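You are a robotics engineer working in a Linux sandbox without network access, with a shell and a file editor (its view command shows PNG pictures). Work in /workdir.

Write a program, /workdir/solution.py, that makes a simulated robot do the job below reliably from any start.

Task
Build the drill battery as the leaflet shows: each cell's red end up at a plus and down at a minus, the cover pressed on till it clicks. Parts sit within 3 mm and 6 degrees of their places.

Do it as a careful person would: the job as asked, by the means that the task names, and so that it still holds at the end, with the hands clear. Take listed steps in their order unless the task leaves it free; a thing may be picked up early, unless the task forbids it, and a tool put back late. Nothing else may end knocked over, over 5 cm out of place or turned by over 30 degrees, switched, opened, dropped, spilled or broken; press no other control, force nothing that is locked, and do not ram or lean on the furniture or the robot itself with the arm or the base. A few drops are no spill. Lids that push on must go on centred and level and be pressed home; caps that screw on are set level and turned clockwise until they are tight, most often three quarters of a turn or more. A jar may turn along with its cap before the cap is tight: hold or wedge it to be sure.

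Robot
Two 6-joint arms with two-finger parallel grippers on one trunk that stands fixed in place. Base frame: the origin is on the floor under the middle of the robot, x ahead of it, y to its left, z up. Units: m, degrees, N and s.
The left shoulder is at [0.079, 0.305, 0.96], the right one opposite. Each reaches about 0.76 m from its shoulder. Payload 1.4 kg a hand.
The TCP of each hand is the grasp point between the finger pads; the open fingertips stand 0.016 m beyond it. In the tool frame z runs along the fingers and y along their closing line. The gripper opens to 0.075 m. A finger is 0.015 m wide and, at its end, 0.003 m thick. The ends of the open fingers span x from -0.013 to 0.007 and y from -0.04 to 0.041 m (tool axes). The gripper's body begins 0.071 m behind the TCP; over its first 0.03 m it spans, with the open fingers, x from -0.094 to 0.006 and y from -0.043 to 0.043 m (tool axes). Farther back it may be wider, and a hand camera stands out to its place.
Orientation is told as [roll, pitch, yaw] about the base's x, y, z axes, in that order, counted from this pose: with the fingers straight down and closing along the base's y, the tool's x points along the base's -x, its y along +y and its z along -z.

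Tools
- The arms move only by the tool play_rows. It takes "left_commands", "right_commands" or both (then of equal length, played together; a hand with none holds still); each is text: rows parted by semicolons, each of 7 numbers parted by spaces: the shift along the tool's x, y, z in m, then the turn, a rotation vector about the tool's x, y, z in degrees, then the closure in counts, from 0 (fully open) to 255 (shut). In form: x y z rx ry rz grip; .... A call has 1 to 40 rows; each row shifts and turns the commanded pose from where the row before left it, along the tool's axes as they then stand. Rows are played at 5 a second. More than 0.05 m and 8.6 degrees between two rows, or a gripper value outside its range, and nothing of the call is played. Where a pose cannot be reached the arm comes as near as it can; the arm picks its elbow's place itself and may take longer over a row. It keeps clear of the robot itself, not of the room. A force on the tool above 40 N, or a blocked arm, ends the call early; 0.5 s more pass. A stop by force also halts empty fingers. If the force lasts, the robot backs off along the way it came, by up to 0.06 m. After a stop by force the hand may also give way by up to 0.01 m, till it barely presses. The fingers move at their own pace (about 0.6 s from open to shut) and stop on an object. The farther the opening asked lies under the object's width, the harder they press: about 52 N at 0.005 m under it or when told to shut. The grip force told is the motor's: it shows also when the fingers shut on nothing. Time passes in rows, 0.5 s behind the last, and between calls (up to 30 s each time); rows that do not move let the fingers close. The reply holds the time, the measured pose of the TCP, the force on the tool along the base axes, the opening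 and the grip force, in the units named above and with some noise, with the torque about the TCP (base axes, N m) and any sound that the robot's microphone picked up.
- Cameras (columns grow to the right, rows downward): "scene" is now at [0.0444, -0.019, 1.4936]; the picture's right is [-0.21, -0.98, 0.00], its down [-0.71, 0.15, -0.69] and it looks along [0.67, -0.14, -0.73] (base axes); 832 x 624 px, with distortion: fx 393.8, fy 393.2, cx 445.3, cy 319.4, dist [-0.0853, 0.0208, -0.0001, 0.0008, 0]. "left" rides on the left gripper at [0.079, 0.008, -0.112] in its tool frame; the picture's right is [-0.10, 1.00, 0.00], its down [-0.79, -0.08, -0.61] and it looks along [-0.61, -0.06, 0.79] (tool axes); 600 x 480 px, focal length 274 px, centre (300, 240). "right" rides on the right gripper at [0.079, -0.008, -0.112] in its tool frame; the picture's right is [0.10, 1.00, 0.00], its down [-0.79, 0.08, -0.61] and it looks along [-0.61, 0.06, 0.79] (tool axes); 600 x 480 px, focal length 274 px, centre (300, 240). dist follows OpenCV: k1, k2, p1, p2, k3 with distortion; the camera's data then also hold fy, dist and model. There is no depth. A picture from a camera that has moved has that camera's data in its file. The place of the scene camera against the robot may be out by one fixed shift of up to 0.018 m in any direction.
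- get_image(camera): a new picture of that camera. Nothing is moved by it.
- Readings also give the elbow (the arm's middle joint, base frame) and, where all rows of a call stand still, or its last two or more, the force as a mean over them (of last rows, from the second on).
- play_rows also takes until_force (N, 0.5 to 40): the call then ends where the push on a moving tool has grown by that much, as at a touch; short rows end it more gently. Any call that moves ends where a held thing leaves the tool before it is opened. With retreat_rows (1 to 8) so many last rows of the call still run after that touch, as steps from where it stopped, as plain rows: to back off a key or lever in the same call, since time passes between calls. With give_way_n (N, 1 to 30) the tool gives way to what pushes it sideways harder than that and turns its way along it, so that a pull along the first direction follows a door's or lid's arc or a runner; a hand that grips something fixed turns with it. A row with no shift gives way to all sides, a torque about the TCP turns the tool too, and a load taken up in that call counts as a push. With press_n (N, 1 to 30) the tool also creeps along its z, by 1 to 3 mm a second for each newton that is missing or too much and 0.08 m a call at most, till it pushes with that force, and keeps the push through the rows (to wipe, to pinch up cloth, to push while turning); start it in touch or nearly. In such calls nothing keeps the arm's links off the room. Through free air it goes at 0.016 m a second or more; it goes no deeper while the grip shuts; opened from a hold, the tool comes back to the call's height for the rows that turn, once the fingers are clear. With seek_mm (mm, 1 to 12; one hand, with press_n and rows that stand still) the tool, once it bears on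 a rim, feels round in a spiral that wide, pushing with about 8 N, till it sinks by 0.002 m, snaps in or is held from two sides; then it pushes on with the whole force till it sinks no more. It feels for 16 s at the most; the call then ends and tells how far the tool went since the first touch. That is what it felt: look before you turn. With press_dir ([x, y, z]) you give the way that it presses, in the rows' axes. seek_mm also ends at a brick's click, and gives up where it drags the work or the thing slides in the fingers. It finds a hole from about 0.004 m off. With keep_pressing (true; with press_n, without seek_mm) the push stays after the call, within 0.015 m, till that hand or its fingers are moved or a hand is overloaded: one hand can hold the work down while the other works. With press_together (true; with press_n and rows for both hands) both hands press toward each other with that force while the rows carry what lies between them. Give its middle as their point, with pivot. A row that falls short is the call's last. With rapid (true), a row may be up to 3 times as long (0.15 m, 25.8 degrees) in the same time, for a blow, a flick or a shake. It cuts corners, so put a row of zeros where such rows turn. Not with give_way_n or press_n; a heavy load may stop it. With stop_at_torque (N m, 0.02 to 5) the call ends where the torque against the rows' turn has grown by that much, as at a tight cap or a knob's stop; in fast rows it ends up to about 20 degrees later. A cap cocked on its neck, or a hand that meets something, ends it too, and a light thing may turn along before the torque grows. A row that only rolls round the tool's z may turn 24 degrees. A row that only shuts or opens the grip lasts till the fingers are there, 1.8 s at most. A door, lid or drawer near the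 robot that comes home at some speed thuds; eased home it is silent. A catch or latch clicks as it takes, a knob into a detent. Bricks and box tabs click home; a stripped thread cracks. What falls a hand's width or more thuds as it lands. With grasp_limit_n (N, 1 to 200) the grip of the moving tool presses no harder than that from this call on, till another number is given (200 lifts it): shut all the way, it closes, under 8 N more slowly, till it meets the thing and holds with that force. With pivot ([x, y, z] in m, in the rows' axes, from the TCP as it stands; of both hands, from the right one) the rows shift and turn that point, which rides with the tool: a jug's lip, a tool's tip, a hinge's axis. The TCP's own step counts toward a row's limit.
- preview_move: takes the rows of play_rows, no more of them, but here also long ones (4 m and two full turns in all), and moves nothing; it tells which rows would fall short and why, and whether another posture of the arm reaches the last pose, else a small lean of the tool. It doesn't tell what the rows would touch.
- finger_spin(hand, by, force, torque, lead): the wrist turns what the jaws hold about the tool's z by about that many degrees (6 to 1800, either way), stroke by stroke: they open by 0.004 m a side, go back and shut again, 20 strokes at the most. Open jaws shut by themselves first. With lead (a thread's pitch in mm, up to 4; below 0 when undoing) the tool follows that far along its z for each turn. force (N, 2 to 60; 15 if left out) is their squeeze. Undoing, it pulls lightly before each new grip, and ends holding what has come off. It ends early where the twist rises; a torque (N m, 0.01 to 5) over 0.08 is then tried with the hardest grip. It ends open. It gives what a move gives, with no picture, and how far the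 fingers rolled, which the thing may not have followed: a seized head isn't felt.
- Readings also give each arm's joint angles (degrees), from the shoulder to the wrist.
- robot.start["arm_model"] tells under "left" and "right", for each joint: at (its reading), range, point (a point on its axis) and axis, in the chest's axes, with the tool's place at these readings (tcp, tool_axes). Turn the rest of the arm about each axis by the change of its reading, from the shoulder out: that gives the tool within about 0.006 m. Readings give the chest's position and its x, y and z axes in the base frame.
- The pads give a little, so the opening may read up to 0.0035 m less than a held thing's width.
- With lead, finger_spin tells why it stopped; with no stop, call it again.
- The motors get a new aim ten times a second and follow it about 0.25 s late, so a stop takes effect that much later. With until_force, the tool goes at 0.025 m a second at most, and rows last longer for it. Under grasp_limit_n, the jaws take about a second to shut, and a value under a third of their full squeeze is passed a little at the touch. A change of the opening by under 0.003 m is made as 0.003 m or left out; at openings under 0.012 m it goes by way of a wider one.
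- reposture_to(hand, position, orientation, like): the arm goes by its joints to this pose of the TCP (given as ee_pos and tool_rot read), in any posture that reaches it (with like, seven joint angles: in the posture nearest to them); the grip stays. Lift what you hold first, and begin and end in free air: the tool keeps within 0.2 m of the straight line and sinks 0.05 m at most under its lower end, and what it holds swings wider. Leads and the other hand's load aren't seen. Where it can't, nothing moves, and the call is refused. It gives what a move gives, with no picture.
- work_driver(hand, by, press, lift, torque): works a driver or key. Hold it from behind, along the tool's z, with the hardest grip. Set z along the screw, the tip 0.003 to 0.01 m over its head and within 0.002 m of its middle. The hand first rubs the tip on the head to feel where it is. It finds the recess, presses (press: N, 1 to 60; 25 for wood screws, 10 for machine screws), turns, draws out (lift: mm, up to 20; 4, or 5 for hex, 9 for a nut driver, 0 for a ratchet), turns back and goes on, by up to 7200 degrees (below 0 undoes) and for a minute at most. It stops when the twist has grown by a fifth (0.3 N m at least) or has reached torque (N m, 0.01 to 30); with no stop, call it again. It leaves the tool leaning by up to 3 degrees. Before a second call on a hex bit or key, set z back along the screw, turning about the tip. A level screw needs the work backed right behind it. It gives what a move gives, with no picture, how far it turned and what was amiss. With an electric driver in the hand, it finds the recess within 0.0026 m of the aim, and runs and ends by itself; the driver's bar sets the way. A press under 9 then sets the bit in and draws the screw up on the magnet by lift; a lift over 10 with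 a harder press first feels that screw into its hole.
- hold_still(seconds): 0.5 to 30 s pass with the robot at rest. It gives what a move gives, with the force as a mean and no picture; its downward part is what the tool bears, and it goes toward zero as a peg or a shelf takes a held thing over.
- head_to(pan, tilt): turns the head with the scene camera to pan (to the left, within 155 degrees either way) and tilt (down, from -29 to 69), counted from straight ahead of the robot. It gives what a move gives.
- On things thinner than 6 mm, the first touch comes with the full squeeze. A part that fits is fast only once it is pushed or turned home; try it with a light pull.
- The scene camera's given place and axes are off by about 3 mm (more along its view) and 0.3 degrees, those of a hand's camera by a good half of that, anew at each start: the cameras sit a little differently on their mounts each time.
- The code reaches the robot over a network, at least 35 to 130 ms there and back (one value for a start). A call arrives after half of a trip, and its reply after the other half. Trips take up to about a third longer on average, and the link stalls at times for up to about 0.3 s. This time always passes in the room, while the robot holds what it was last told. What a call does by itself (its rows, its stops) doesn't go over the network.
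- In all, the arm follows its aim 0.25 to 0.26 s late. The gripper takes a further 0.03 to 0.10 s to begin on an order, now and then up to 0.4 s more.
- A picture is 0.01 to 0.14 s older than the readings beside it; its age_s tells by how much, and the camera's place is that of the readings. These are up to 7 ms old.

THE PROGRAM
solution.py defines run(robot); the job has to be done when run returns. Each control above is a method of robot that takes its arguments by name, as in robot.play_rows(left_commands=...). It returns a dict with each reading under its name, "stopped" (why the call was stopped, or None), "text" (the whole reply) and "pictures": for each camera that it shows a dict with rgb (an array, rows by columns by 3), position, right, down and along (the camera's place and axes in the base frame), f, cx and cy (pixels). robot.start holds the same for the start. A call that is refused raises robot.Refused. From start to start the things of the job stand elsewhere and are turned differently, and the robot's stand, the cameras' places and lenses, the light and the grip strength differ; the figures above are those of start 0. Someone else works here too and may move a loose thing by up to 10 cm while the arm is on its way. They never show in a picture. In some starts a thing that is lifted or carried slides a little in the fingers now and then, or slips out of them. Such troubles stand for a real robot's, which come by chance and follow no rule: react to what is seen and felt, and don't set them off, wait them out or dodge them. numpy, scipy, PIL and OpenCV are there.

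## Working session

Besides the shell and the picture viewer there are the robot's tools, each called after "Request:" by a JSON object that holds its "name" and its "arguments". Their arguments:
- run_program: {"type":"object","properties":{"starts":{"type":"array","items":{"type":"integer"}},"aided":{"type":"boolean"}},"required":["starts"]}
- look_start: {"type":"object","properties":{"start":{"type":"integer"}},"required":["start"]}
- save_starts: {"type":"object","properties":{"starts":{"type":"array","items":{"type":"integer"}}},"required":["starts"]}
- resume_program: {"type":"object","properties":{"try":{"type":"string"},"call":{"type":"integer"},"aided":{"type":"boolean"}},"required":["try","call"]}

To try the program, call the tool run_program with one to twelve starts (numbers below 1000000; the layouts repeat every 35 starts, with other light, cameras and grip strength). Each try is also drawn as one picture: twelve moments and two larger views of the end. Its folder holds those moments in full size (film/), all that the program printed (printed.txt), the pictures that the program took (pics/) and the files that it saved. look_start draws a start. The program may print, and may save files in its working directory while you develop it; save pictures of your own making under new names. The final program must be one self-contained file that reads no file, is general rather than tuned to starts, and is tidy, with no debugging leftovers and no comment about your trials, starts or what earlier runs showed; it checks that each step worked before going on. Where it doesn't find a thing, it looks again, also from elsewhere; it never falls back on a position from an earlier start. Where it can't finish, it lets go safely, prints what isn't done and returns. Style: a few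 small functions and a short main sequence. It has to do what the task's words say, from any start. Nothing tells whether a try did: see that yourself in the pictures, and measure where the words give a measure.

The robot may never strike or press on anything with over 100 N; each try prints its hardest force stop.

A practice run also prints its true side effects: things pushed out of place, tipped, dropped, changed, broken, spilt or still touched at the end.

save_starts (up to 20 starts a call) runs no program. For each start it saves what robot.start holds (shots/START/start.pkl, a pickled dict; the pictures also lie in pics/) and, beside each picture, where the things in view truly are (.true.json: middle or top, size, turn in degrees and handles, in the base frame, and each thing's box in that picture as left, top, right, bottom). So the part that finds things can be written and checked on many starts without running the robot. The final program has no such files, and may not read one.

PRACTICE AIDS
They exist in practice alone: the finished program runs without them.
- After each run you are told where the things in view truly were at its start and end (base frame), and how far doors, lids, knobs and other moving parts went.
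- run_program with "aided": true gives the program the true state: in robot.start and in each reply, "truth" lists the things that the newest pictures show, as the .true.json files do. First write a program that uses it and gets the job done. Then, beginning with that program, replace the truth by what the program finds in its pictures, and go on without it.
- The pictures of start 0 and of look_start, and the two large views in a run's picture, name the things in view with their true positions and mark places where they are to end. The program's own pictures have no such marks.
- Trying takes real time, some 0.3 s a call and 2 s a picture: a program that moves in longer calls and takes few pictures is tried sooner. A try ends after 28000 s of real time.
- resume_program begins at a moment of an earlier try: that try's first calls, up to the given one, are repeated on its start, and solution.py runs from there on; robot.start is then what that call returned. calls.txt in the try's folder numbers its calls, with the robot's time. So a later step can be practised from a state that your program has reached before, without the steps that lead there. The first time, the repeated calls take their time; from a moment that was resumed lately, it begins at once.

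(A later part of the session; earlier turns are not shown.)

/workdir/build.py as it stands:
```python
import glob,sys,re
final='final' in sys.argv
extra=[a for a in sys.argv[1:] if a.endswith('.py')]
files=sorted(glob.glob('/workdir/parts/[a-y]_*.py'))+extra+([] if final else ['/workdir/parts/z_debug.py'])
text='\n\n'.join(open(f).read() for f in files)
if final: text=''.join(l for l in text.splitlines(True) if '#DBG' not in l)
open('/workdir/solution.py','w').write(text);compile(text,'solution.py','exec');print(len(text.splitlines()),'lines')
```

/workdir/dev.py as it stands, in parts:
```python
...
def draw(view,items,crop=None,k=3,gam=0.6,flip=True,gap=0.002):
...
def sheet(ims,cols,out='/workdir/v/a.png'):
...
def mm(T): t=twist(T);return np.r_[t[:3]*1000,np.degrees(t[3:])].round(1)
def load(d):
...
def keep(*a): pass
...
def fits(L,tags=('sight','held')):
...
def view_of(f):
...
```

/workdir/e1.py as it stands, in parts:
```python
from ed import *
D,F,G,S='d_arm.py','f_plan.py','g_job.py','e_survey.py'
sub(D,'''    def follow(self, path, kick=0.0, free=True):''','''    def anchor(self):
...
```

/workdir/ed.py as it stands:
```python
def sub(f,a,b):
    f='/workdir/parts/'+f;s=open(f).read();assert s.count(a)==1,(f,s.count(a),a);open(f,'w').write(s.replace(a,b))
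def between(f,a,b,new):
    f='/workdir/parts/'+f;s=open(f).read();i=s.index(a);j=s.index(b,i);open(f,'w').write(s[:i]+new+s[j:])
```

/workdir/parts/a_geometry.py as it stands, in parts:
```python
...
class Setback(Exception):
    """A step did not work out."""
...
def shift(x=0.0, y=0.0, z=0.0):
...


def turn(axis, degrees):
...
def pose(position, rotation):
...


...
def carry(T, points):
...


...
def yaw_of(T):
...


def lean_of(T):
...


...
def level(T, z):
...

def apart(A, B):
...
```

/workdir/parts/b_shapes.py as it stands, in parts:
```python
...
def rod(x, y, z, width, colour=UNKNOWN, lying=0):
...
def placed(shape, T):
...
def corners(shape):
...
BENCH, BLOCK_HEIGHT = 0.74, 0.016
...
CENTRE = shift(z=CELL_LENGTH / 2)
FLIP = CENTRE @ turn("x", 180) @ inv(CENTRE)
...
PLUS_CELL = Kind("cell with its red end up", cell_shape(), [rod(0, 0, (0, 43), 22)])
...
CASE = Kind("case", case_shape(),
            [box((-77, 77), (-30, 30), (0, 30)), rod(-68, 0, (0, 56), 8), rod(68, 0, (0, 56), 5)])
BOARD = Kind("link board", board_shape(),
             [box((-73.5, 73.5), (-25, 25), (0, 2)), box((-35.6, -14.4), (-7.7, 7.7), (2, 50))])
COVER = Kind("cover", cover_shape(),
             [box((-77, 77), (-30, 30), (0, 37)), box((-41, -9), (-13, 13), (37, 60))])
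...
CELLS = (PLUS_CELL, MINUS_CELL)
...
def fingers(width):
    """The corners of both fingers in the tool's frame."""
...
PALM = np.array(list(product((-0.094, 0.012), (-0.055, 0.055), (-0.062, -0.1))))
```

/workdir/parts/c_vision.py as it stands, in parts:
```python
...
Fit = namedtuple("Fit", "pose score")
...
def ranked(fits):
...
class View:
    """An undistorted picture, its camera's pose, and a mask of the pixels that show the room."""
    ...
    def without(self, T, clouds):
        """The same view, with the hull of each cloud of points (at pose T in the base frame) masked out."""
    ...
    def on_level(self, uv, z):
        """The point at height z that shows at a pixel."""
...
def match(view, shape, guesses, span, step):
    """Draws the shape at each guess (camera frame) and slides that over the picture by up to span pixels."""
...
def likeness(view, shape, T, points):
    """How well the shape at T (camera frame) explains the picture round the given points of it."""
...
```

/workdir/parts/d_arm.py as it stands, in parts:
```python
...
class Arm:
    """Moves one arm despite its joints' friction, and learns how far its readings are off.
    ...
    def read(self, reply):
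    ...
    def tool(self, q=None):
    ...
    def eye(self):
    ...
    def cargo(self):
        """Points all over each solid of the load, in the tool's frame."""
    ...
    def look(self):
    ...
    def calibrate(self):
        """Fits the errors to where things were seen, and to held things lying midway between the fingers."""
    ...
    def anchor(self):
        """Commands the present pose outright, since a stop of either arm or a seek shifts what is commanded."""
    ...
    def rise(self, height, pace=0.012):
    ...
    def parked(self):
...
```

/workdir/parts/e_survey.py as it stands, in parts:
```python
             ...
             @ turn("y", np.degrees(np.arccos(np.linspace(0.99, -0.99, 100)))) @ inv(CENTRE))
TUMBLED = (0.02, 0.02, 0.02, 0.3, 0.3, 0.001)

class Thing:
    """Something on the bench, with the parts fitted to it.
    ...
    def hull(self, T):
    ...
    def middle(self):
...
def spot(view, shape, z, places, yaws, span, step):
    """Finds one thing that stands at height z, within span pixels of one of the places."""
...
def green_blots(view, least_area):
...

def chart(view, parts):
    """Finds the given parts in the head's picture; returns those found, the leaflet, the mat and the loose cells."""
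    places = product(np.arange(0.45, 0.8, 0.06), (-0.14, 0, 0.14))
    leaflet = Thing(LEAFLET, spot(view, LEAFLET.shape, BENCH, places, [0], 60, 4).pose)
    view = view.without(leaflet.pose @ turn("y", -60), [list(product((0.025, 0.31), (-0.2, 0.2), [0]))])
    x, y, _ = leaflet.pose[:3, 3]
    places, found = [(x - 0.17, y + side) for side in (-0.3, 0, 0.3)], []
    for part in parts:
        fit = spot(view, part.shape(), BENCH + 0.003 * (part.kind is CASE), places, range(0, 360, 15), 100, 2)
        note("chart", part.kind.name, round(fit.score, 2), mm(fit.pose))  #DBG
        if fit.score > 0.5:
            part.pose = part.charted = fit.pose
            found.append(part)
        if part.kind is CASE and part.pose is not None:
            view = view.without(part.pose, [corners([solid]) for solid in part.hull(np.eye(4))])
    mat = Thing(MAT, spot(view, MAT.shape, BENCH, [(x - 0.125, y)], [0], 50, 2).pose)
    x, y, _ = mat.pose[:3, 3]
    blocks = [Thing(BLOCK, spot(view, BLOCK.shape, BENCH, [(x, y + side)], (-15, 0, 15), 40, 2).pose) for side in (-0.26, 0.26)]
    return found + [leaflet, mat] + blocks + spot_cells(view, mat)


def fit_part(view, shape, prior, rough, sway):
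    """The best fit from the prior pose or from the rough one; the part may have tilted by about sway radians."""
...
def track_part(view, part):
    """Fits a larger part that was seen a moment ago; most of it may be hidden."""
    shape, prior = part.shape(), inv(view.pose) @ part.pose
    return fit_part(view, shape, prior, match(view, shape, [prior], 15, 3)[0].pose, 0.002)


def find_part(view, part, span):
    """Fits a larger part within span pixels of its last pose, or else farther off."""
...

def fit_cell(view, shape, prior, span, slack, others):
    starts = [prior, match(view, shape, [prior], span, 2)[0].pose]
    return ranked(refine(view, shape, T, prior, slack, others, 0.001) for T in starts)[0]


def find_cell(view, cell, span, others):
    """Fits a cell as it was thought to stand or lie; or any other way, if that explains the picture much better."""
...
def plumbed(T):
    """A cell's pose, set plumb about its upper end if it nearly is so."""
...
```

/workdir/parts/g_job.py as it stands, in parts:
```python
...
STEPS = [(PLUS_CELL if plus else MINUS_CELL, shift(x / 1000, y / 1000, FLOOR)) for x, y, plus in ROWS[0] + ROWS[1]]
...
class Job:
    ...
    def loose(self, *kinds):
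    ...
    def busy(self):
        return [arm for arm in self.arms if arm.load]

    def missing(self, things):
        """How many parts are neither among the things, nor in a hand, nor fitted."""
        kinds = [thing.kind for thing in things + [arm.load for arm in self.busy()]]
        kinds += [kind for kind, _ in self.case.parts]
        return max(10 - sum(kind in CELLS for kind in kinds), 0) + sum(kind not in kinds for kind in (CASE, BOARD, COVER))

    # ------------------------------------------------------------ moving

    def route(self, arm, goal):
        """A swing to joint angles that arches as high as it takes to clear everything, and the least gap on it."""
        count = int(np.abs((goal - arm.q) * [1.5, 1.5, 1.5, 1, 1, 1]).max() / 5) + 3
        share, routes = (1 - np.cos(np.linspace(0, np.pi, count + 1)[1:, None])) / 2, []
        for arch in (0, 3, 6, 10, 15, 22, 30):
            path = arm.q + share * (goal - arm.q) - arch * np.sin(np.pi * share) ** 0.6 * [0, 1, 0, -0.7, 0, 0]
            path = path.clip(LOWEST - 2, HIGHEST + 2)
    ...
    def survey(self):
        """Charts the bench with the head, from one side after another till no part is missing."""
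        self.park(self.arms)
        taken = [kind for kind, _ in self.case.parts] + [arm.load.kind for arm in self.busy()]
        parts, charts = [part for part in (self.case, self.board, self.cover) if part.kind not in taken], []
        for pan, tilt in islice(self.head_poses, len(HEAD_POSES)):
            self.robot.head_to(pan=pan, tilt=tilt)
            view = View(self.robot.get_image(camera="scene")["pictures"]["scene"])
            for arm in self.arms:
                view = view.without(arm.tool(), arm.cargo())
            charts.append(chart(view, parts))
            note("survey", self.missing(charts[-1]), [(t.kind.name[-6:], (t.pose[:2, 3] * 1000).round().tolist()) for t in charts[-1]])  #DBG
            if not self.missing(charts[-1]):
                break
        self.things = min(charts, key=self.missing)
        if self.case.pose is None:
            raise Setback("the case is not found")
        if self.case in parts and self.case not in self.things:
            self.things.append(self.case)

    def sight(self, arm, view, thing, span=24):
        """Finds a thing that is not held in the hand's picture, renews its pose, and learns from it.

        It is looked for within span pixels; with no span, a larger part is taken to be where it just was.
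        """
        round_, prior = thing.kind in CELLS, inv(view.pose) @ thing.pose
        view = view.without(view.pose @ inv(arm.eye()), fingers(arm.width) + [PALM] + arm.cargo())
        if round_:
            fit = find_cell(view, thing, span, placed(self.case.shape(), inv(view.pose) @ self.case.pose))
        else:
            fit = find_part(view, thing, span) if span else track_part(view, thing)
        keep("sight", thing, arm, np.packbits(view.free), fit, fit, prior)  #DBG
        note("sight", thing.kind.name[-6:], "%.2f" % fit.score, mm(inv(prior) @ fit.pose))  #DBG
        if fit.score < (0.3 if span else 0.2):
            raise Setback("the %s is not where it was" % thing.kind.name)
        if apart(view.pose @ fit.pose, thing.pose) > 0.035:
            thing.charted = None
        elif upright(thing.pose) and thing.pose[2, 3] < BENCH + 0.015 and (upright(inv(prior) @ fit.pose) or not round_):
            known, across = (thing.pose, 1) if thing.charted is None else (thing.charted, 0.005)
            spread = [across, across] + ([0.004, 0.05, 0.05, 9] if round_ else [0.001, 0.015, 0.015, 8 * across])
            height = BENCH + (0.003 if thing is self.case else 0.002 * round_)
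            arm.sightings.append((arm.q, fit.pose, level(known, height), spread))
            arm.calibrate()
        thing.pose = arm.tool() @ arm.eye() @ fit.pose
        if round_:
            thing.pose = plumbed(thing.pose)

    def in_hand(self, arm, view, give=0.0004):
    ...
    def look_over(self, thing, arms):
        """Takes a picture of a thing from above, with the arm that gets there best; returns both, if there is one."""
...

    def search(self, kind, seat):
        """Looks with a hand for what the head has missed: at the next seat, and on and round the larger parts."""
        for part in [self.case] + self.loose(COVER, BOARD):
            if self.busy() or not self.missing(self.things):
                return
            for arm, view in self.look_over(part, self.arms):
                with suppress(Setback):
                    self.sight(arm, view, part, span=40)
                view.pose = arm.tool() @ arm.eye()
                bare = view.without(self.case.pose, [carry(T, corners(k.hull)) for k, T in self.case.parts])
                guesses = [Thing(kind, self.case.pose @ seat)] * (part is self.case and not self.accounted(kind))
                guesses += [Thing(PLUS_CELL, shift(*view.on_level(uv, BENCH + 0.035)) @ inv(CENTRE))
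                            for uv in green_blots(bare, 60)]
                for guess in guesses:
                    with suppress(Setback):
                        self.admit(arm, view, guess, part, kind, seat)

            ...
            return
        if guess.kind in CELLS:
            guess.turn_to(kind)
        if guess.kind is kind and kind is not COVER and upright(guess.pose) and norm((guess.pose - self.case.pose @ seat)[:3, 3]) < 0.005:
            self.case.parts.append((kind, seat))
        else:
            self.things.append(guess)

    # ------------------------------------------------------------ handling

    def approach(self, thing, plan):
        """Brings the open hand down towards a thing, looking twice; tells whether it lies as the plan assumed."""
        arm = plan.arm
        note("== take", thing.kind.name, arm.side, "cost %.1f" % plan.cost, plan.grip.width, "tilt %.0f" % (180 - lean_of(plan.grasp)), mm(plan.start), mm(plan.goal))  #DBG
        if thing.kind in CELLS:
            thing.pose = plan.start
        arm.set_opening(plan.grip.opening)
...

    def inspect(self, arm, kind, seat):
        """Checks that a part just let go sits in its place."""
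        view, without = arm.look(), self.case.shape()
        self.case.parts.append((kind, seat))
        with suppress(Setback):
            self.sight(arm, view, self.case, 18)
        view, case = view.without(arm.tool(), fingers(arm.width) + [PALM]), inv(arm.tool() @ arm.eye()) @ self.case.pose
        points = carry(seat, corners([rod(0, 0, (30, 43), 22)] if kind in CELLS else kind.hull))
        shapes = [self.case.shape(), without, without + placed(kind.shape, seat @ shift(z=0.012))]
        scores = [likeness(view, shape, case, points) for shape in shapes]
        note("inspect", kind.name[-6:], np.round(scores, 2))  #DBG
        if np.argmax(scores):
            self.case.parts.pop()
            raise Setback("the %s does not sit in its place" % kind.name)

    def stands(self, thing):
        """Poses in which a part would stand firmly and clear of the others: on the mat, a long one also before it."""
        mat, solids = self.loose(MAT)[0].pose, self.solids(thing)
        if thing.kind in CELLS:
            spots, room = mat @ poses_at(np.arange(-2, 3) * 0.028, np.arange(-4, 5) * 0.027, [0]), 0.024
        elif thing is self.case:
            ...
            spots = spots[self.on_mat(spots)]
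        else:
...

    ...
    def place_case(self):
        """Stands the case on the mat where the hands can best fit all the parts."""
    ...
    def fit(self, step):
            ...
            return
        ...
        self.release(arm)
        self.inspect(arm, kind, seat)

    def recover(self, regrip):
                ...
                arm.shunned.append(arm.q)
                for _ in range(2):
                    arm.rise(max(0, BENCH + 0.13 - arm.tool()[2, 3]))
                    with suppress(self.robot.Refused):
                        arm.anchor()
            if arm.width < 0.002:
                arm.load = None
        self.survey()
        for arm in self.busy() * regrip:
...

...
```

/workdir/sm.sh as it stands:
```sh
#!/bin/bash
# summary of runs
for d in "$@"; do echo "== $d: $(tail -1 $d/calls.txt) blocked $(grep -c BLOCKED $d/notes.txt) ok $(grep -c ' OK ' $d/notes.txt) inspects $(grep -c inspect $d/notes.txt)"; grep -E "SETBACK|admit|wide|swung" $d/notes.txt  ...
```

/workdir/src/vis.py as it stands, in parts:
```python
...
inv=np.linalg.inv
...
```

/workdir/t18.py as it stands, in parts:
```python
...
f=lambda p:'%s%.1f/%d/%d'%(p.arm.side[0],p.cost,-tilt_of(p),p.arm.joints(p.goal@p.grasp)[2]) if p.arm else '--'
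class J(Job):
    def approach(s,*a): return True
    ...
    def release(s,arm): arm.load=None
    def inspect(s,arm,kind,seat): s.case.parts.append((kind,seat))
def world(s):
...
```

```bash
cd /workdir && cat > e2.py <<'E'
from ed import *
D,F,G,S='d_arm.py','f_plan.py','g_job.py','e_survey.py'
between(G,'    def missing(','    # ------------------------------------------------------------ moving','''    def missing(self, things):
        """The kinds of the parts that are neither among the things, nor in a hand, nor fitted."""
        kinds = [thing.kind for thing in things + [arm.load for arm in self.busy()]]
        kinds += [kind for kind, _ in self.case.parts]
        cells = list(CELLS) * (10 - sum(kind in CELLS for kind in kinds))
        return cells + [kind for kind in (CASE, BOARD, COVER) if kind not in kinds]

''')
sub(G,'note("survey", self.missing(charts[-1]),','note("survey", len(self.missing(charts[-1])),')
sub(G,'self.things = min(charts, key=self.missing)','self.things = min(charts, key=lambda things: len(self.missing(things)))')
between(G,'        round_, prior = thing.kind in CELLS','        keep("sight"','''        round_, prior = thing.kind in CELLS, inv(view.pose) @ thing.pose
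        clear = view.without(arm.tool(), fingers(arm.width) + [PALM] + arm.cargo())
        if round_:
            fit = find_cell(clear, thing, span, placed(self.case.shape(), inv(view.pose) @ self.case.pose))
        else:
            fit = find_part(clear, thing, span) if span else track_part(clear, thing)
''')
sub(G,'keep("sight", thing, arm, np.packbits(view.free)','keep("sight", thing, arm, np.packbits(clear.free)')
sub(G,'''            arm.calibrate()
        thing.pose = arm.tool() @ arm.eye() @ fit.pose
        if round_:
            thing.pose = plumbed(thing.pose)
''','''            arm.calibrate()
            view.pose = arm.tool() @ arm.eye()
        thing.pose = plumbed(view.pose @ fit.pose) if round_ else view.pose @ fit.pose
''')
between(G,'    def search(','    # ------------------------------------------------------------ handling','''    def inspect(self, arm, view, kind, seat):
        """Enters a part as fitted if the picture shows it in its seat, rather than absent, too high or upside down."""
        before = self.case.shape()
        self.case.parts.append((kind, seat))
        with suppress(Setback):
            self.sight(arm, view, self.case, 18)
        clear, case = view.without(arm.tool(), fingers(arm.width) + [PALM]), inv(view.pose) @ self.case.pose
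        points = carry(seat, corners([rod(0, 0, (30, 43), 22)] if kind in CELLS else kind.hull))
        shapes = [before + placed(kind.shape, seat @ T) for T in (shift(), shift(z=0.012), FLIP)] + [before]
        scores = [likeness(clear, shape, case, points) for shape in shapes]
        note("inspect", kind.name[-6:], np.round(scores, 2))  #DBG
        if np.argmax(scores):
            self.case.parts.pop()
        return not np.argmax(scores)

    def admit(self, arm, view, guess):
        """Enters a guessed thing as loose, if the picture shows it and it is not yet known."""
        with suppress(Setback):
            self.sight(arm, view, guess, span=30)
            known = [thing.pose for thing in self.loose(*CELLS)] + [self.case.pose @ T for _, T in self.case.parts]
            gaps = [norm((T @ CENTRE)[:3, 3] - guess.middle()) for T in known]
            note("admit", guess.kind.name, mm(guess.pose), min(gaps, default=1))  #DBG
            if guess.kind in self.missing(self.things) and min(gaps, default=1) > 0.018:
                self.things.append(guess)

    def search(self, kind, seat):
        """Looks with a hand for a part that the head has missed: at its seat, and on and round the larger parts."""
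        for part in [self.case] + self.loose(COVER, BOARD) * (kind in CELLS):
            if self.busy() or kind not in self.missing(self.things):
                return
            for arm, view in self.look_over(part, self.arms):
                with suppress(Setback):
                    self.sight(arm, view, part, span=40)
                if part is self.case and kind is not COVER and self.inspect(arm, view, kind, seat):
                    return
                if kind not in CELLS:
                    return self.admit(arm, view, Thing(kind, self.case.pose @ seat))
                bare = view.without(self.case.pose, [carry(T, corners(PLUS_CELL.hull)) for _, T in self.case.parts])
                for uv in green_blots(bare, 60):
                    guess = Thing(kind, shift(*view.on_level(uv, BENCH + 0.04)) @ inv(CENTRE))
                    if apart(guess.pose, part.pose) < 0.14:
                        self.admit(arm, view, guess)

''')
t=open('parts/'+G).read();i=t.index('    def inspect(self, arm, kind, seat)');j=t.index('    def stands(');open('parts/'+G,'w').write(t[:i]+t[j:])
sub(G,'''        self.inspect(arm, kind, seat)
''','''        if not self.inspect(arm, arm.look(), kind, seat):
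            raise Setback("the %s does not sit in its place" % kind.name)
''')
sub(G,'''                for _ in range(2):
                    arm.rise(max(0, BENCH + 0.13 - arm.tool()[2, 3]))
                    with suppress(self.robot.Refused):
                        arm.anchor()
''','''                with suppress(self.robot.Refused):
                    arm.anchor()
                arm.rise(max(0, BENCH + 0.13 - arm.tool()[2, 3]))
''')
sub(S,'''TUMBLED =''','''TOPPLED = {BOARD.name: (110, -110), COVER.name: (90, -90)}
TUMBLED =''')
sub(S,'''def chart(view, parts):''','''def spot_part(view, part, places):
    """Finds a larger part that stands on the bench, or else lies on one of its long sides."""
    for roll in (0, *TOPPLED.get(part.kind.name, ())):
        rest = turn("x", roll)
        rest = shift(z=0.003 * (part.kind is CASE) - corners(part.hull(rest))[:, 2].min()) @ rest
        fit = spot(view, placed(part.shape(), rest), BENCH, places, range(0, 360, 15), 100, 2)
        note("chart", part.kind.name, round(fit.score, 2), roll, mm(fit.pose))  #DBG
        if fit.score > 0.6:
            part.pose = part.charted = fit.pose @ rest
            return True
    return False


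def chart(view, parts):''')
between(S,'        fit = spot(view, part.shape(), BENCH + 0.003','        if part.kind is CASE and part.pose','''        found += [part] * spot_part(view, part, places)
''')
between(S,'''    shape, prior = part.shape(), inv(view.pose) @ part.pose
    rough = match''','def fit_cell','''    base = level(part.pose, part.pose[2, 3])
    rest = inv(base) @ part.pose
    shape, prior = placed(part.shape(), rest), inv(view.pose) @ base
    rough = match(view, shape, prior @ turn("z", np.arange(-6, 7, 3)), span, 3)[0]
    if rough.score < 0.62:
        places = [base[:2, 3] + offset for offset in product((-0.025, 0, 0.025), repeat=2)]
        wide = spot(view, shape, base[2, 3], places, yaw_of(base) + np.arange(-20, 21, 10), 50, 6)
        wide = match(view, shape, [inv(view.pose) @ wide.pose], 8, 3)[0]
        note("wide", rough.score, wide.score, mm(inv(prior) @ wide.pose))  #DBG
        if wide.score > rough.score + 0.05:
            rough, prior = wide, wide.pose
    note("rough %.2f" % rough.score)  #DBG
    fit = fit_part(view, shape, prior, rough.pose, 0.1)
    return Fit(fit.pose @ rest, fit.score * (rough.score > 0.45))


''')
E
python e2.py && sed -i 's/def inspect(s,arm,kind,seat): s.case.parts.append((kind,seat))/def inspect(s,arm,view,kind,seat): s.case.parts.append((kind,seat));return True/' t18.py && sed -i 's/^class J(Job):/Arm.look=lambda s:None\nclass J(Job):/' t18.py && cat > t51.py <<'E'
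from dev import *
note=print
L=load('runs/020_start11')
for l in L:
    if l[0]=='pic' and l[-1] in (336,338,353):
        v=View(l[2]);case=Thing(CASE);case.parts=STEPS[:10];b=Thing(BOARD)
        import dev;dev.note=print
        th=chart(v,[case,b,Thing(COVER)]);print(b.pose if b.pose is None else (mm(b.pose),carry(b.pose,[(0,0,0.025)])))
    if l[0]=='pic' and l[-1] in (361,378):
        pass
for f in fits(L):
    if f['call'] in (361,378) and f['thing']['kind']=='case':
        v=view_of(f);v.pose=f['thing']['pose']@inv(f['prior']);t=copy(b);fit=find_part(v,t,40);print(fit.score,mm(inv(t.pose)@v.pose@fit.pose))
        sheet([draw(v,[(BOARD.shape,fit.pose)],(320,240),2)],1)
E
python t51.py
```

```text
chart case 0.68 0 [532.3   6.4 740.    0.    0.  174.9]
chart link board 0.49 0 [767.1 562.9 740.    0.    0.  170.9]
chart link board 0.56 110 [352.7 380.9 740.    0.    0.    9.9]
chart link board 0.57 -110 [504.3 -52.4 740.    0.    0.  169.7]
chart cover 0.73 0 [ 408.3 -155.5  740.     0.     0.    98.5]
None
chart case 0.71 0 [532.8   8.  740.    0.    0.  174.9]
chart link board 0.49 0 [ 777.   540.4  740.    -0.    -0.  -107.2]
chart link board 0.56 110 [ 798.2  523.1  740.    -0.    -0.  -129.7]
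chart link board 0.57 -110 [506.2 -52.3 740.    0.    0.  169.6]
chart cover 0.74 0 [ 408.9 -153.7  740.     0.     0.    99.8]
None
chart case 0.75 0 [542.8  56.3 740.    0.    0.  139.7]
chart link board 0.49 0 [ 764.5  554.1  740.    -0.    -0.  -174.3]
chart link board 0.57 110 [552.2 -61.3 740.    0.    0.   -7.3]
chart link board 0.61 -110 [506.4 -53.3 740.    0.    0.  169.8]
chart cover 0.73 0 [ 407.7 -154.6  740.     0.     0.    98.6]
(array([ 506.4,  -53.3,  764.3,  -12.7, -142.3,   99.6]), array([[ 0.5022, -0.0764,  0.7558]]))
wide 0.528022069026047 0.5870179377635182 [-14.5  -4.8   0.   -0.    0.    2.1]
rough 0.59
0.843116730078472 [-13.9   0.3  -5.8  -0.8  -1.3  -0.7]
wide 0.5112402510570871 0.5613678454897353 [-15.2  -5.5   1.7   0.1   0.5   0.8]
rough 0.56
0.8743018728877011 [-15.4   1.6  -2.6   0.6  -2.6  -0.2]
```

```bash
cd /workdir && cat > e3.py <<'E'
from ed import *
D,F,G,S='d_arm.py','f_plan.py','g_job.py','e_survey.py'
between(S,'def spot_part','def chart','''def spot_part(view, part, places):
    """The pose of a larger part that stands on the bench, or lies on a long side near its last place; or None."""
    def attempt(rest, places, span):
        fit = spot(view, placed(part.shape(), rest), BENCH, places, range(0, 360, 15), span, 2)
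        note("chart", part.kind.name, round(fit.score, 2), round(lean_of(rest)), mm(fit.pose))  #DBG
        return Fit(fit.pose @ rest, fit.score)

    best = attempt(shift(z=0.003 * (part.kind is CASE)), places, 100)
    if best.score > 0.6:
        return best.pose
    if part.kind.name in TOPPLED and part.pose is not None:
        best = ranked(attempt(rest, [part.pose[:2, 3]], 60) for rest in TOPPLED[part.kind.name])[0]
        if best.score > 0.52:
            return best.pose
    return None


''')
sub(S,'''        found += [part] * spot_part(view, part, places)
''','''        where = spot_part(view, part, places)
        if where is not None:
            part.pose = part.charted = where
            found.append(part)
''')
sub(S,'''TOPPLED = {BOARD.name: (110, -110), COVER.name: (90, -90)}''','''TOPPLED = {BOARD.name: shift(z=0.024) @ turn("x", [110, -110]), COVER.name: shift(z=0.03) @ turn("x", [90, -90])}''')
sub(G,'''            if arm.width < 0.002:
                arm.load = None
''','')
sub(G,'''        for arm in self.arms:
            if not arm.parked():
                arm.shunned''','''        for arm in self.arms:
            if arm.load and arm.width < 0.002:
                arm.load.pose, arm.load = arm.tool() @ arm.held, None
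            if not arm.parked():
                arm.shunned''')
sub(G,'''                if kind not in CELLS:
                    return self.admit(arm, view, Thing(kind, self.case.pose @ seat))
''','''                if kind not in CELLS:
                    guess = self.board if kind is BOARD else self.cover
                    guess.pose = self.case.pose @ seat
                    return self.admit(arm, view, guess)
''')
E
python e3.py; sed -i 's/b=Thing(BOARD)/b=Thing(BOARD,shift(0.53,0,0.8))/' t51.py; python t51.py; grep -n "left the tool" -A3 runs/020_start18/notes.txt | head -20 | cut -c1-400; cat > t52.py <<'E'
from t18 import *
rng=np.random.default_rng(0);ok=n=0
for s in list(W)[::2]:
    job=world(s);job.place_case();print()
    base=[t for t in job.things if t.kind not in CELLS];poses={t:t.pose for t in base}
    for trial in range(4):
        for t in base: t.pose=poses[t]
        job.things=list(base);job.case.parts=STEPS[:10+trial//2];part=[job.board,job.cover][trial//2]
        if trial>=2: job.things.remove(job.board)
        part.pose=part.pose@shift(*rng.normal(0,0.02,2))@turn('z',rng.normal(0,15))@TOPPLED[part.kind.name][trial%2]
        print(s,part.kind.name,end=': ');t=time.time()
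        try: job.fit(10+trial//2);ok+=1
        except Setback as e: print('FAIL',e,end='')
        for a in job.arms: a.load=None
        n+=1;print(' %.0fs'%(time.time()-t))
print(ok,n)
E
python t52.py
```

```text
chart case 0.68 0 [532.3   6.4 740.    0.    0.  174.9]
chart link board 0.49 0 [767.1 562.9 740.    0.    0.  170.9]
chart link board 0.55 110 [515.8 -56.5 740.    0.    0.  168.9]
chart link board 0.57 110 [505.1 -52.2 740.    0.    0.  169. ]
chart cover 0.73 0 [ 408.3 -155.5  740.     0.     0.    98.5]
(array([ 505.1,  -52.2,  764. ,  -13.6, -141.9,   99.3]), array([[ 0.5006, -0.0753,  0.7554]]))
chart case 0.71 0 [532.8   8.  740.    0.    0.  174.9]
chart link board 0.49 0 [ 777.   540.4  740.    -0.    -0.  -107.2]
chart link board 0.55 110 [554.6 -59.4 740.    0.    0.   -8.1]
chart link board 0.57 110 [505.8 -52.1 740.    0.    0.  171.9]
chart cover 0.74 0 [ 408.9 -153.7  740.     0.     0.    99.8]
(array([ 505.8,  -52.1,  764. ,  -10.1, -143.4,  100.4]), array([[ 0.5025, -0.0753,  0.7554]]))
chart case 0.75 0 [542.8  56.3 740.    0.    0.  139.7]
chart link board 0.49 0 [ 764.5  554.1  740.    -0.    -0.  -174.3]
chart link board 0.58 110 [554.  -62.  740.    0.    0.  -11.1]
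chart link board 0.61 110 [505.1 -52.3 740.    0.    0.  169. ]
chart cover 0.73 0 [ 407.7 -154.6  740.     0.     0.    98.6]
(array([ 505.1,  -52.3,  764. ,  -13.6, -141.9,   99.3]), array([[ 0.5006, -0.0753,  0.7554]]))
wide 0.5155206800524023 0.590484227445476 [-17.   -3.9  -0.   -0.   -0.    1.9]
rough 0.59
0.8369697694769732 [-16.9   1.3  -2.5   0.3  -3.1  -0.5]
wide 0.5046002086992081 0.5534800932531987 [-15.4  -5.    2.2   0.4   0.4   3.3]
rough 0.50
0.8725298001189656 [-16.8   1.1  -2.2   0.6  -3.3  -0.5]
297:[249 464] TEXT stopped in row 8 (right hand): the held thing left the tool; the commanded pose is now the measured one ['stopped in row 8 (right hand): the held thing left the tool; the commanded pose is now the measured one']
298:[249 464] SETBACK the right arm stopped in row 8 (right hand): the held thing left the tool; the commanded pose is now the measured one
299-[250 466] travel right arch 0 gap 0.094 [-50.  -5. 103.  72.  90.   0.]
300-[253 473] chart case 0.78 [371.6  38.8 743.    0.    0.  104.6]
301-[253 473] chart link board 0.87 [262.1 263.8 740.    0.    0.   92.4]
--
442:[471 882] TEXT stopped in row 7 (left hand): the held thing left the tool; the commanded pose is now the measured one ['stopped in row 7 (left hand): the held thing left the tool; the commanded pose is now the measured one']
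443:[471 882] SETBACK the left arm stopped in row 7 (left hand): the held thing left the tool; the commanded pose is now the measured one
444-[472 883] travel left arch 0 gap 0.062 [-50.  -5. 103.  72.  90.   0.]
445-[475 889] chart case 0.77 [370.9  39.4 743.    0.    0.  104.6]
446-[475 889] chart link board 0.87 [261.2 265.9 740.    0.    0.   92.2]

0 link board: FAIL unreachable 0s
0 link board: FAIL unreachable 0s
0 cover: FAIL unreachable 1s
0 cover: r3.2/-40/102  -> [ 433. -288.]  r1.1/25/84   1s
l1.3/25/70  -> [479. -40.]  
2 link board: FAIL unreachable 1s
2 link board: FAIL unreachable 1s
2 cover: FAIL unreachable 1s
2 cover: FAIL unreachable 1s

4 link board: FAIL unreachable 0s
4 link board: FAIL unreachable 0s
4 cover: l3.8/-40/75  -> [437.   0.]  r0.5/15/92   1s
4 cover: FAIL unreachable 1s
r1.3/25/70  -> [470.  -7.]  
6 link board: FAIL unreachable 0s
6 link board: FAIL unreachable 0s
6 cover: r4.1/-40/89  -> [ 382. -188.]  r0.9/30/83   1s
6 cover: FAIL unreachable 1s
r0.8/10/76  -> [463. -59.]  
8 link board: FAIL unreachable 1s
8 link board: FAIL unreachable 1s
8 cover: FAIL unreachable 0s
8 cover: FAIL unreachable 0s
l1.0/15/67  -> [515.  42.]  
10 link board: FAIL unreachable 0s
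10 link board: FAIL unreachable 0s
10 cover: FAIL unreachable 0s
10 cover: FAIL unreachable 0s
l1.6/30/60  -> [473.  93.]  
13 link board: FAIL unreachable 0s
13 link board: FAIL unreachable 0s
13 cover: FAIL unreachable 0s
13 cover: l3.2/-40/109  -> [383.  33.]  l0.7/0/105  -> [383. 273.]  l0.7/25/83   1s

15 link board: FAIL unreachable 1s
15 link board: FAIL unreachable 1s
15 cover: FAIL unreachable 2s
15 cover: l4.9/63/134  -> [271. -69.]  r0.7/25/85   2s
l0.9/10/104  -> [394.  37.]  
18 link board: FAIL unreachable 0s
18 link board: FAIL unreachable 0s
18 cover: l5.5/63/136  -> [333. -83.]  l0.5/15/96   2s
18 cover: FAIL unreachable 2s
6 36
```

```bash
cd /workdir && cat > x_drop.py <<'E'
_RNG=np.random.default_rng();_PLAN={};_COUNT=Counter()
_send=Arm.send
def _dropping(self,steps,aim,**o):
    if self.load is None: _PLAN.pop(self.side,None)
    elif not o and len(steps)>=3:
        if self.side not in _PLAN:
            n=self.load.kind.name.split()[0];most,p={'cell':(3,0.3),'link':(1,0.8),'cover':(1,0.8),'case':(1,0.3)}[n]
            _PLAN[self.side]=[_RNG.choice([0,1,2],p=[0.35,0.5,0.15]) if _COUNT[n]<most and _RNG.random()<p else -1,0,n]
        P=_PLAN[self.side];P[1]+=1
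        if P[0]==P[1]-1:
            k=min(len(steps)-2,int(_RNG.integers(*[(2,5),(5,10),(1,5)][P[0]])));_COUNT[P[2]]+=1
            wide=int(255*(1-(self.width+0.012)/0.075))
            rows=[" ".join("%.6f"%v for v in s)+" %d"%(wide if i>=k else 255) for i,s in enumerate(steps[:k+2])]
            self.robot.play_rows(**{self.side+"_commands":";".join(rows)})
            r=self.robot.play_rows(**{self.side+"_commands":"0 0 0 0 0 0 255;0 0 0 0 0 0 255"});self.read(r)
            note("DROP",self.load.kind.name,P[0],k,len(steps),mm(self.tool()@self.held),self.width)
            _PLAN[self.side][0]=-1
            return "dropped it"
    return _send(self,steps,aim,**o)
Arm.send=_dropping
E
python build.py x_drop.py; sed -i 's/SETBACK|admit|wide|swung/SETBACK|admit|DROP|BLOCKED|STUCK/' sm.sh
```

```text
1516 lines
```

Request:
{"name": "run_program", "arguments": {"starts": [11,18,1,6,13,19], "aided": true}}

```text
start 11: the program ran to its end; ended at 667 s after 392 calls; force stops 0; side effects: none; picture: runs/023_start11/film.png
truly, at the start (base frame, m): battery case middle [0.573, -0.105, 0.771], turned -177.0 degrees; battery cell middle [0.592, 0.346, 0.761], turned -119.0 degrees; battery cell middle [0.514, 0.225, 0.765], turned 88.0 degrees; battery cell middle [0.513, 0.171, 0.765], turned 88.0 degrees; battery cell middle [0.576, 0.278, 0.765], turned 88.0 degrees; battery cell middle [0.652, 0.175, 0.761], turned 76.0 degrees; battery cell middle [0.529, -0.247, 0.765], turned 77.0 degrees; battery cell middle [0.516, -0.3, 0.765], turned 77.0 degrees; battery cell middle [0.504, -0.354, 0.765], turned 77.0 degrees; battery cell middle [0.587, -0.26, 0.765], turned 77.0 degrees; battery cell middle [0.696, -0.29, 0.761], turned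 -51.0 degrees; link board middle [0.427, 0.22, 0.765], turned -95.0 degrees; battery cover middle [0.406, -0.147, 0.77], turned 99.0 degrees; cell block middle [0.546, -0.307, 0.748], turned -103.0 degrees; cell block middle [0.544, 0.225, 0.748], turned -92.0 degrees; hand crank middle [0.59, 0.661, 0.79], turned 90.0 degrees
truly, at the end (base frame, m): battery case middle [0.513, -0.042, 0.771], turned 105.0 degrees; battery cell middle [0.526, -0.039, 0.768], turned -164.0 degrees; battery cell middle [0.532, -0.062, 0.768], turned 76.0 degrees; battery cell middle [0.518, -0.014, 0.768], turned 115.0 degrees; battery cell middle [0.495, -0.021, 0.768], turned 11.0 degrees; battery cell middle [0.512, 0.01, 0.768], turned 74.0 degrees; battery cell middle [0.501, -0.045, 0.768], turned 169.0 degrees; battery cell middle [0.508, -0.069, 0.768], turned 165.0 degrees; battery cell middle [0.514, -0.093, 0.768], turned 61.0 degrees; battery cell middle [0.489, 0.003, 0.768], turned 171.0 degrees; battery cell middle [0.538, -0.087, 0.768], turned -18.0 degrees; link board middle [0.513, -0.042, 0.815], turned 105.0 degrees; battery cover middle [0.513, -0.042, 0.796], turned 105.0 degrees; punch box middle [0.33, -0.59, 0.748], turned -4.0 degrees; brown mailer left inner wall middle [0.348, -0.692, 0.741], turned to -0.0 degrees (shut 90.0, open 0.0); brown mailer left wall top middle [0.348, -0.724, 0.741], turned to -0.0 degrees (shut 90.0, open 0.0)
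truly, parts that move: brown mailer left inner wall turns from 90 (shut) to 0 (open) degrees: -0 at the start, -0 to -0 on the way, -0 at the end; brown mailer left wall top turns from 90 (shut) to 0 (open) degrees: -0 at the start, -0 to -0 on the way, -0 at the end

start 18: the program ran to its end; ended at 1637 s after 618 calls; force stops 0; side effects: none; picture: runs/023_start18/film.png
truly, at the start (base frame, m): battery case middle [0.384, -0.053, 0.771], turned -85.0 degrees; battery cell middle [0.371, 0.359, 0.761], turned 129.0 degrees; battery cell middle [0.341, 0.225, 0.765], turned 82.0 degrees; battery cell middle [0.333, 0.171, 0.765], turned 82.0 degrees; battery cell middle [0.457, 0.35, 0.761], turned -77.0 degrees; battery cell middle [0.486, 0.177, 0.761], turned 93.0 degrees; battery cell middle [0.414, -0.244, 0.765], turned 89.0 degrees; battery cell middle [0.329, -0.288, 0.761], turned -131.0 degrees; battery cell middle [0.412, -0.354, 0.765], turned 89.0 degrees; battery cell middle [0.474, -0.244, 0.765], turned 89.0 degrees; battery cell middle [0.473, -0.299, 0.765], turned 89.0 degrees; link board middle [0.256, 0.268, 0.765], turned 92.0 degrees; battery cover middle [0.271, -0.092, 0.77], turned 111.0 degrees; cell block middle [0.443, -0.299, 0.748], turned -91.0 degrees; cell block middle [0.371, 0.221, 0.748], turned -98.0 degrees; hand crank middle [0.44, 0.661, 0.79], turned 90.0 degrees
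truly, at the end (base frame, m): battery case middle [0.367, 0.042, 0.771], turned 105.0 degrees; battery cell middle [0.348, 0.063, 0.768], turned 86.0 degrees; battery cell middle [0.436, -0.075, 0.754], turned -176.0 degrees; battery cell middle [0.342, 0.087, 0.768], turned 65.0 degrees; battery cell middle [0.382, -0.075, 0.764], turned 79.0 degrees; battery cell middle [0.503, 0.148, 0.751], turned -135.0 degrees; battery cell middle [0.386, 0.02, 0.768], turned 25.0 degrees; battery cell middle [0.392, -0.003, 0.768], turned -99.0 degrees; battery cell middle [0.367, -0.01, 0.768], turned -121.0 degrees; battery cell middle [0.372, 0.043, 0.784], turned 58.0 degrees; battery cell middle [0.361, 0.015, 0.768], turned -169.0 degrees; link board middle [0.256, 0.268, 0.765], turned 92.0 degrees; battery cover middle [0.271, -0.092, 0.77], turned 111.0 degrees; punch box middle [0.18, -0.59, 0.748], turned -4.0 degrees; brown mailer left inner wall middle [0.198, -0.692, 0.741], turned to -0.0 degrees (shut 90.0, open 0.0); brown mailer left wall top middle [0.198, -0.724, 0.741], turned to -0.0 degrees (shut 90.0, open 0.0)
truly, parts that move: brown mailer left inner wall turns from 90 (shut) to 0 (open) degrees: -0 at the start, -0 to -0 on the way, -0 at the end; brown mailer left wall top turns from 90 (shut) to 0 (open) degrees: -0 at the start, -0 to -0 on the way, -0 at the end
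Stopped because the cell with its red end up does not go in. Still to be fitted: {'cell with its red end up': 2, 'cell with its red end down': 1, 'link board': 1, 'cover': 1}.

start 1: the program ran to its end; ended at 1409 s after 571 calls; force stops 0; side effects: none; picture: runs/023_start1/film.png
truly, at the start (base frame, m): battery case middle [0.46, -0.039, 0.771], turned -61.0 degrees; battery cell middle [0.475, 0.235, 0.765], turned 90.0 degrees; battery cell middle [0.475, 0.18, 0.765], turned 90.0 degrees; battery cell middle [0.475, 0.125, 0.765], turned 90.0 degrees; battery cell middle [0.501, 0.302, 0.761], turned -107.0 degrees; battery cell middle [0.682, 0.202, 0.761], turned 165.0 degrees; battery cell middle [0.491, -0.299, 0.765], turned 86.0 degrees; battery cell middle [0.487, -0.353, 0.765], turned 86.0 degrees; battery cell middle [0.483, -0.408, 0.765], turned 86.0 degrees; battery cell middle [0.551, -0.303, 0.765], turned 86.0 degrees; battery cell middle [0.618, -0.335, 0.761], turned 170.0 degrees; link board middle [0.364, 0.25, 0.765], turned 68.0 degrees; battery cover middle [0.375, -0.269, 0.77], turned 65.0 degrees; cell block middle [0.517, -0.356, 0.748], turned -94.0 degrees; cell block middle [0.505, 0.18, 0.748], turned -90.0 degrees; small grindstone middle [0.44, 0.675, 0.748], turned -90.0 degrees
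truly, at the end (base frame, m): battery case middle [0.464, -0.008, 0.771], turned 74.0 degrees; battery cell middle [0.459, 0.019, 0.768], turned -18.0 degrees; battery cell middle [0.438, -0.053, 0.768], turned -171.0 degrees; battery cell middle [0.445, -0.028, 0.768], turned -140.0 degrees; battery cell middle [0.452, -0.005, 0.768], turned -155.0 degrees; battery cell middle [0.467, 0.043, 0.768], turned 176.0 degrees; link board middle [0.465, -0.008, 0.815], turned 74.0 degrees; battery cover middle [0.585, -0.067, 0.771], turned 88.0 degrees; punch box middle [0.28, -0.64, 0.748], turned -4.0 degrees; brown mailer left inner wall middle [0.298, -0.742, 0.741], turned to -0.0 degrees (shut 90.0, open 0.0); small grindstone middle [0.44, 0.675, 0.748], turned -90.0 degrees; brown mailer left wall top middle [0.298, -0.774, 0.741], turned to -0.0 degrees (shut 90.0, open 0.0); hand crank middle [0.54, 0.611, 0.79], turned 90.0 degrees; cell block middle [0.517, -0.356, 0.748], turned -94.0 degrees; brown mailer left outer wall middle [0.298, -0.807, 0.741], turned to -0.0 degrees (shut 90.0, open 0.0); brown mailer left front ear middle [0.223, -0.82, 0.741], turned to -0.0 degrees (shut 90.0, open 0.0)
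truly, parts that move: brown mailer left inner wall turns from 90 (shut) to 0 (open) degrees: -0 at the start, -0 to -0 on the way, -0 at the end; brown mailer left wall top turns from 90 (shut) to 0 (open) degrees: -0 at the start, -0 to -0 on the way, -0 at the end; brown mailer left outer wall turns from 90 (shut) to 0 (open) degrees: -0 at the start, -0 to -0 on the way, -0 at the end; brown mailer left front ear turns from 90 (shut) to 0 (open) degrees: -0 at the start, -0 to -0 on the way, -0 at the end
Stopped because the cover is not where it was. Still to be fitted: {'cover': 1}.

start 6: the program ran to its end; ended at 1081 s after 538 calls; force stops 0; side effects: none; picture: runs/023_start6/film.png
truly, at the start (base frame, m): battery case middle [0.404, -0.006, 0.77], turned 71.0 degrees; battery cell middle [0.39, 0.332, 0.761], turned -10.0 degrees; battery cell middle [0.475, 0.23, 0.765], turned 90.0 degrees; battery cell middle [0.475, 0.175, 0.765], turned 90.0 degrees; battery cell middle [0.611, 0.335, 0.761], turned 114.0 degrees; battery cell middle [0.595, 0.139, 0.761], turned -132.0 degrees; battery cell middle [0.53, -0.233, 0.765], turned 79.0 degrees; battery cell middle [0.52, -0.287, 0.765], turned 79.0 degrees; battery cell middle [0.51, -0.341, 0.765], turned 79.0 degrees; battery cell middle [0.589, -0.244, 0.765], turned 79.0 degrees; battery cell middle [0.579, -0.298, 0.765], turned 79.0 degrees; link board middle [0.37, 0.203, 0.765], turned -77.0 degrees; battery cover middle [0.393, -0.242, 0.77], turned -90.0 degrees; cell block middle [0.55, -0.293, 0.748], turned -101.0 degrees; cell block middle [0.505, 0.23, 0.748], turned -90.0 degrees; punch box middle [0.28, -0.59, 0.748], turned -4.0 degrees
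truly, at the end (base frame, m): battery case middle [0.464, -0.013, 0.771], turned -73.0 degrees; battery cell middle [0.459, -0.04, 0.768], turned 36.0 degrees; battery cell middle [0.437, 0.032, 0.768], turned 140.0 degrees; battery cell middle [0.467, -0.065, 0.768], turned 51.0 degrees; battery cell middle [0.445, 0.007, 0.768], turned 81.0 degrees; battery cell middle [0.452, -0.016, 0.768], turned 47.0 degrees; link board middle [0.464, -0.013, 0.815], turned -73.0 degrees; battery cover middle [0.464, -0.013, 0.796], turned -73.0 degrees; punch box middle [0.28, -0.59, 0.748], turned -4.0 degrees; brown mailer left inner wall middle [0.298, -0.692, 0.741], turned to -0.0 degrees (shut 90.0, open 0.0); brown mailer left wall top middle [0.298, -0.724, 0.741], turned to -0.0 degrees (shut 90.0, open 0.0); brown mailer left outer wall middle [0.298, -0.757, 0.741], turned to -0.0 degrees (shut 90.0, open 0.0); brown mailer left front ear middle [0.223, -0.769, 0.741], turned to -0.0 degrees (shut 90.0, open 0.0); brown mailer left back ear middle [0.374, -0.769, 0.741], turned to 0.0 degrees (shut 90.0, open 0.0); small grindstone middle [0.44, 0.725, 0.748], turned -90.0 degrees; hand crank middle [0.54, 0.661, 0.79], turned 90.0 degrees
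truly, parts that move: brown mailer left inner wall turns from 90 (shut) to 0 (open) degrees: -0 at the start, -0 to -0 on the way, -0 at the end; brown mailer left wall top turns from 90 (shut) to 0 (open) degrees: -0 at the start, -0 to -0 on the way, -0 at the end; brown mailer left front ear turns from 90 (shut) to 0 (open) degrees: -0 at the start, -0 to -0 on the way, -0 at the end; brown mailer left outer wall turns from 90 (shut) to 0 (open) degrees: -0 at the start, -0 to -0 on the way, -0 at the end; brown mailer left back ear turns from 90 (shut) to 0 (open) degrees: 0 at the start, 0 to 0 on the way, 0 at the end

start 13: the program ran to its end; ended at 937 s after 497 calls; force stops 0; side effects: none; picture: runs/023_start13/film.png
truly, at the start (base frame, m): battery case middle [0.538, 0.068, 0.771], turned -112.0 degrees; battery cell middle [0.369, 0.441, 0.761], turned 94.0 degrees; battery cell middle [0.475, 0.33, 0.765], turned 90.0 degrees; battery cell middle [0.475, 0.275, 0.765], turned 90.0 degrees; battery cell middle [0.609, 0.363, 0.761], turned -44.0 degrees; battery cell middle [0.535, 0.33, 0.765], turned 90.0 degrees; battery cell middle [0.458, -0.106, 0.765], turned 89.0 degrees; battery cell middle [0.457, -0.161, 0.765], turned 89.0 degrees; battery cell middle [0.455, -0.216, 0.765], turned 89.0 degrees; battery cell middle [0.518, -0.108, 0.765], turned 89.0 degrees; battery cell middle [0.578, -0.091, 0.761], turned -138.0 degrees; link board middle [0.382, 0.185, 0.765], turned 69.0 degrees; battery cover middle [0.361, -0.067, 0.77], turned 76.0 degrees; punch box middle [0.28, -0.49, 0.748], turned -4.0 degrees; brown mailer left inner wall middle [0.298, -0.592, 0.741], turned to -0.0 degrees (shut 90.0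, open 0.0); brown mailer left wall top middle [0.298, -0.624, 0.741], turned to -0.0 degrees (shut 90.0, open 0.0)
truly, at the end (base frame, m): battery case middle [0.487, 0.055, 0.771], turned 0.0 degrees; link board middle [0.487, 0.055, 0.815], turned 0.0 degrees; battery cover middle [0.487, 0.055, 0.796], turned 0.0 degrees; punch box middle [0.28, -0.49, 0.748], turned -4.0 degrees; brown mailer left inner wall middle [0.298, -0.592, 0.741], turned to -0.0 degrees (shut 90.0, open 0.0); brown mailer left wall top middle [0.298, -0.624, 0.741], turned to -0.0 degrees (shut 90.0, open 0.0); brown mailer left front ear middle [0.223, -0.669, 0.741], turned to -0.0 degrees (shut 90.0, open 0.0); brown mailer left outer wall middle [0.298, -0.657, 0.741], turned to -0.0 degrees (shut 90.0, open 0.0); brown mailer left back ear middle [0.374, -0.669, 0.741], turned to 0.0 degrees (shut 90.0, open 0.0); brown mailer front wall middle [0.222, -0.765, 0.741], turned to 0.0 degrees (shut 90.0, open 0.0); brown mailer middle [0.298, -0.765, 0.741], turned -90.0 degrees; brown mailer left lid wing middle [0.45, -0.677, 0.741], turned to 0.0 degrees (shut 90.0, open 0.0); cell block middle [0.501, 0.33, 0.748], turned -92.0 degrees; brown mailer back wall middle [0.375, -0.765, 0.741], turned to -0.0 degrees (shut 90.0, open 0.0)
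truly, parts that move: brown mailer left inner wall turns from 90 (shut) to 0 (open) degrees: -0 at the start, -0 to -0 on the way, -0 at the end; brown mailer left wall top turns from 90 (shut) to 0 (open) degrees: -0 at the start, -0 to -0 on the way, -0 at the end; brown mailer left front ear turns from 90 (shut) to 0 (open) degrees: -0 at the start, -0 to -0 on the way, -0 at the end; brown mailer left outer wall turns from 90 (shut) to 0 (open) degrees: -0 at the start, -0 to -0 on the way, -0 at the end; brown mailer left back ear turns from 90 (shut) to 0 (open) degrees: 0 at the start, 0 to 0 on the way, 0 at the end; brown mailer front wall turns from 90 (shut) to 0 (open) degrees: 0 at the start, 0 to 0 on the way, 0 at the end; brown mailer left lid wing turns from 90 (shut) to 0 (open) degrees: 0 at the start, 0 to 0 on the way, 0 at the end; brown mailer back wall turns from 90 (shut) to 0 (open) degrees: -0 at the start, -0 to -0 on the way, -0 at the end

start 19: the program ran to its end; ended at 1638 s after 763 calls; force stops 0; side effects: none; picture: runs/023_start19/film.png
truly, at the start (base frame, m): battery case middle [0.541, -0.089, 0.771], turned 78.0 degrees; battery cell middle [0.486, 0.224, 0.761], turned -56.0 degrees; battery cell middle [0.475, 0.13, 0.765], turned 90.0 degrees; battery cell middle [0.475, 0.075, 0.765], turned 90.0 degrees; battery cell middle [0.685, 0.156, 0.761], turned 39.0 degrees; battery cell middle [0.67, 0.1, 0.761], turned -108.0 degrees; battery cell middle [0.477, -0.298, 0.765], turned 91.0 degrees; battery cell middle [0.438, -0.369, 0.761], turned 146.0 degrees; battery cell middle [0.537, -0.297, 0.765], turned 91.0 degrees; battery cell middle [0.651, -0.426, 0.761], turned -126.0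 degrees; link board middle [0.379, -0.021, 0.765], turned 71.0 degrees; battery cover middle [0.367, -0.328, 0.77], turned -95.0 degrees; cell block middle [0.508, -0.352, 0.748], turned -89.0 degrees; small grindstone middle [0.44, 0.625, 0.748], turned -90.0 degrees; tool rest middle [0.54, 0.642, 0.786], turned -90.0 degrees; cell block middle [0.505, 0.13, 0.748], turned -90.0 degrees
truly, at the end (base frame, m): battery case middle [0.473, -0.159, 0.771], turned 27.0 degrees; battery cell middle [0.434, -0.193, 0.768], turned -91.0 degrees; battery cell middle [0.456, -0.182, 0.768], turned 120.0 degrees; battery cell middle [0.479, -0.17, 0.768], turned 37.0 degrees; battery cell middle [0.523, -0.148, 0.768], turned -7.0 degrees; battery cell middle [0.501, -0.159, 0.768], turned -177.0 degrees; battery cell middle [0.445, -0.159, 0.768], turned 172.0 degrees; battery cell middle [0.423, -0.17, 0.768], turned 147.0 degrees; battery cell middle [0.467, -0.148, 0.768], turned 134.0 degrees; battery cell middle [0.49, -0.136, 0.768], turned -89.0 degrees; link board middle [0.474, -0.159, 0.815], turned 27.0 degrees; battery cover middle [0.473, -0.159, 0.796], turned 27.0 degrees; punch box middle [0.28, -0.69, 0.748], turned -4.0 degrees; small grindstone middle [0.44, 0.625, 0.748], turned -90.0 degrees; brown mailer left inner wall middle [0.298, -0.792, 0.741], turned to -0.0 degrees (shut 90.0, open 0.0); hand crank middle [0.54, 0.561, 0.79], turned 90.0 degrees
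truly, parts that move: brown mailer left inner wall turns from 90 (shut) to 0 (open) degrees: -0 at the start, -0 to -0 on the way, -0 at the end
```

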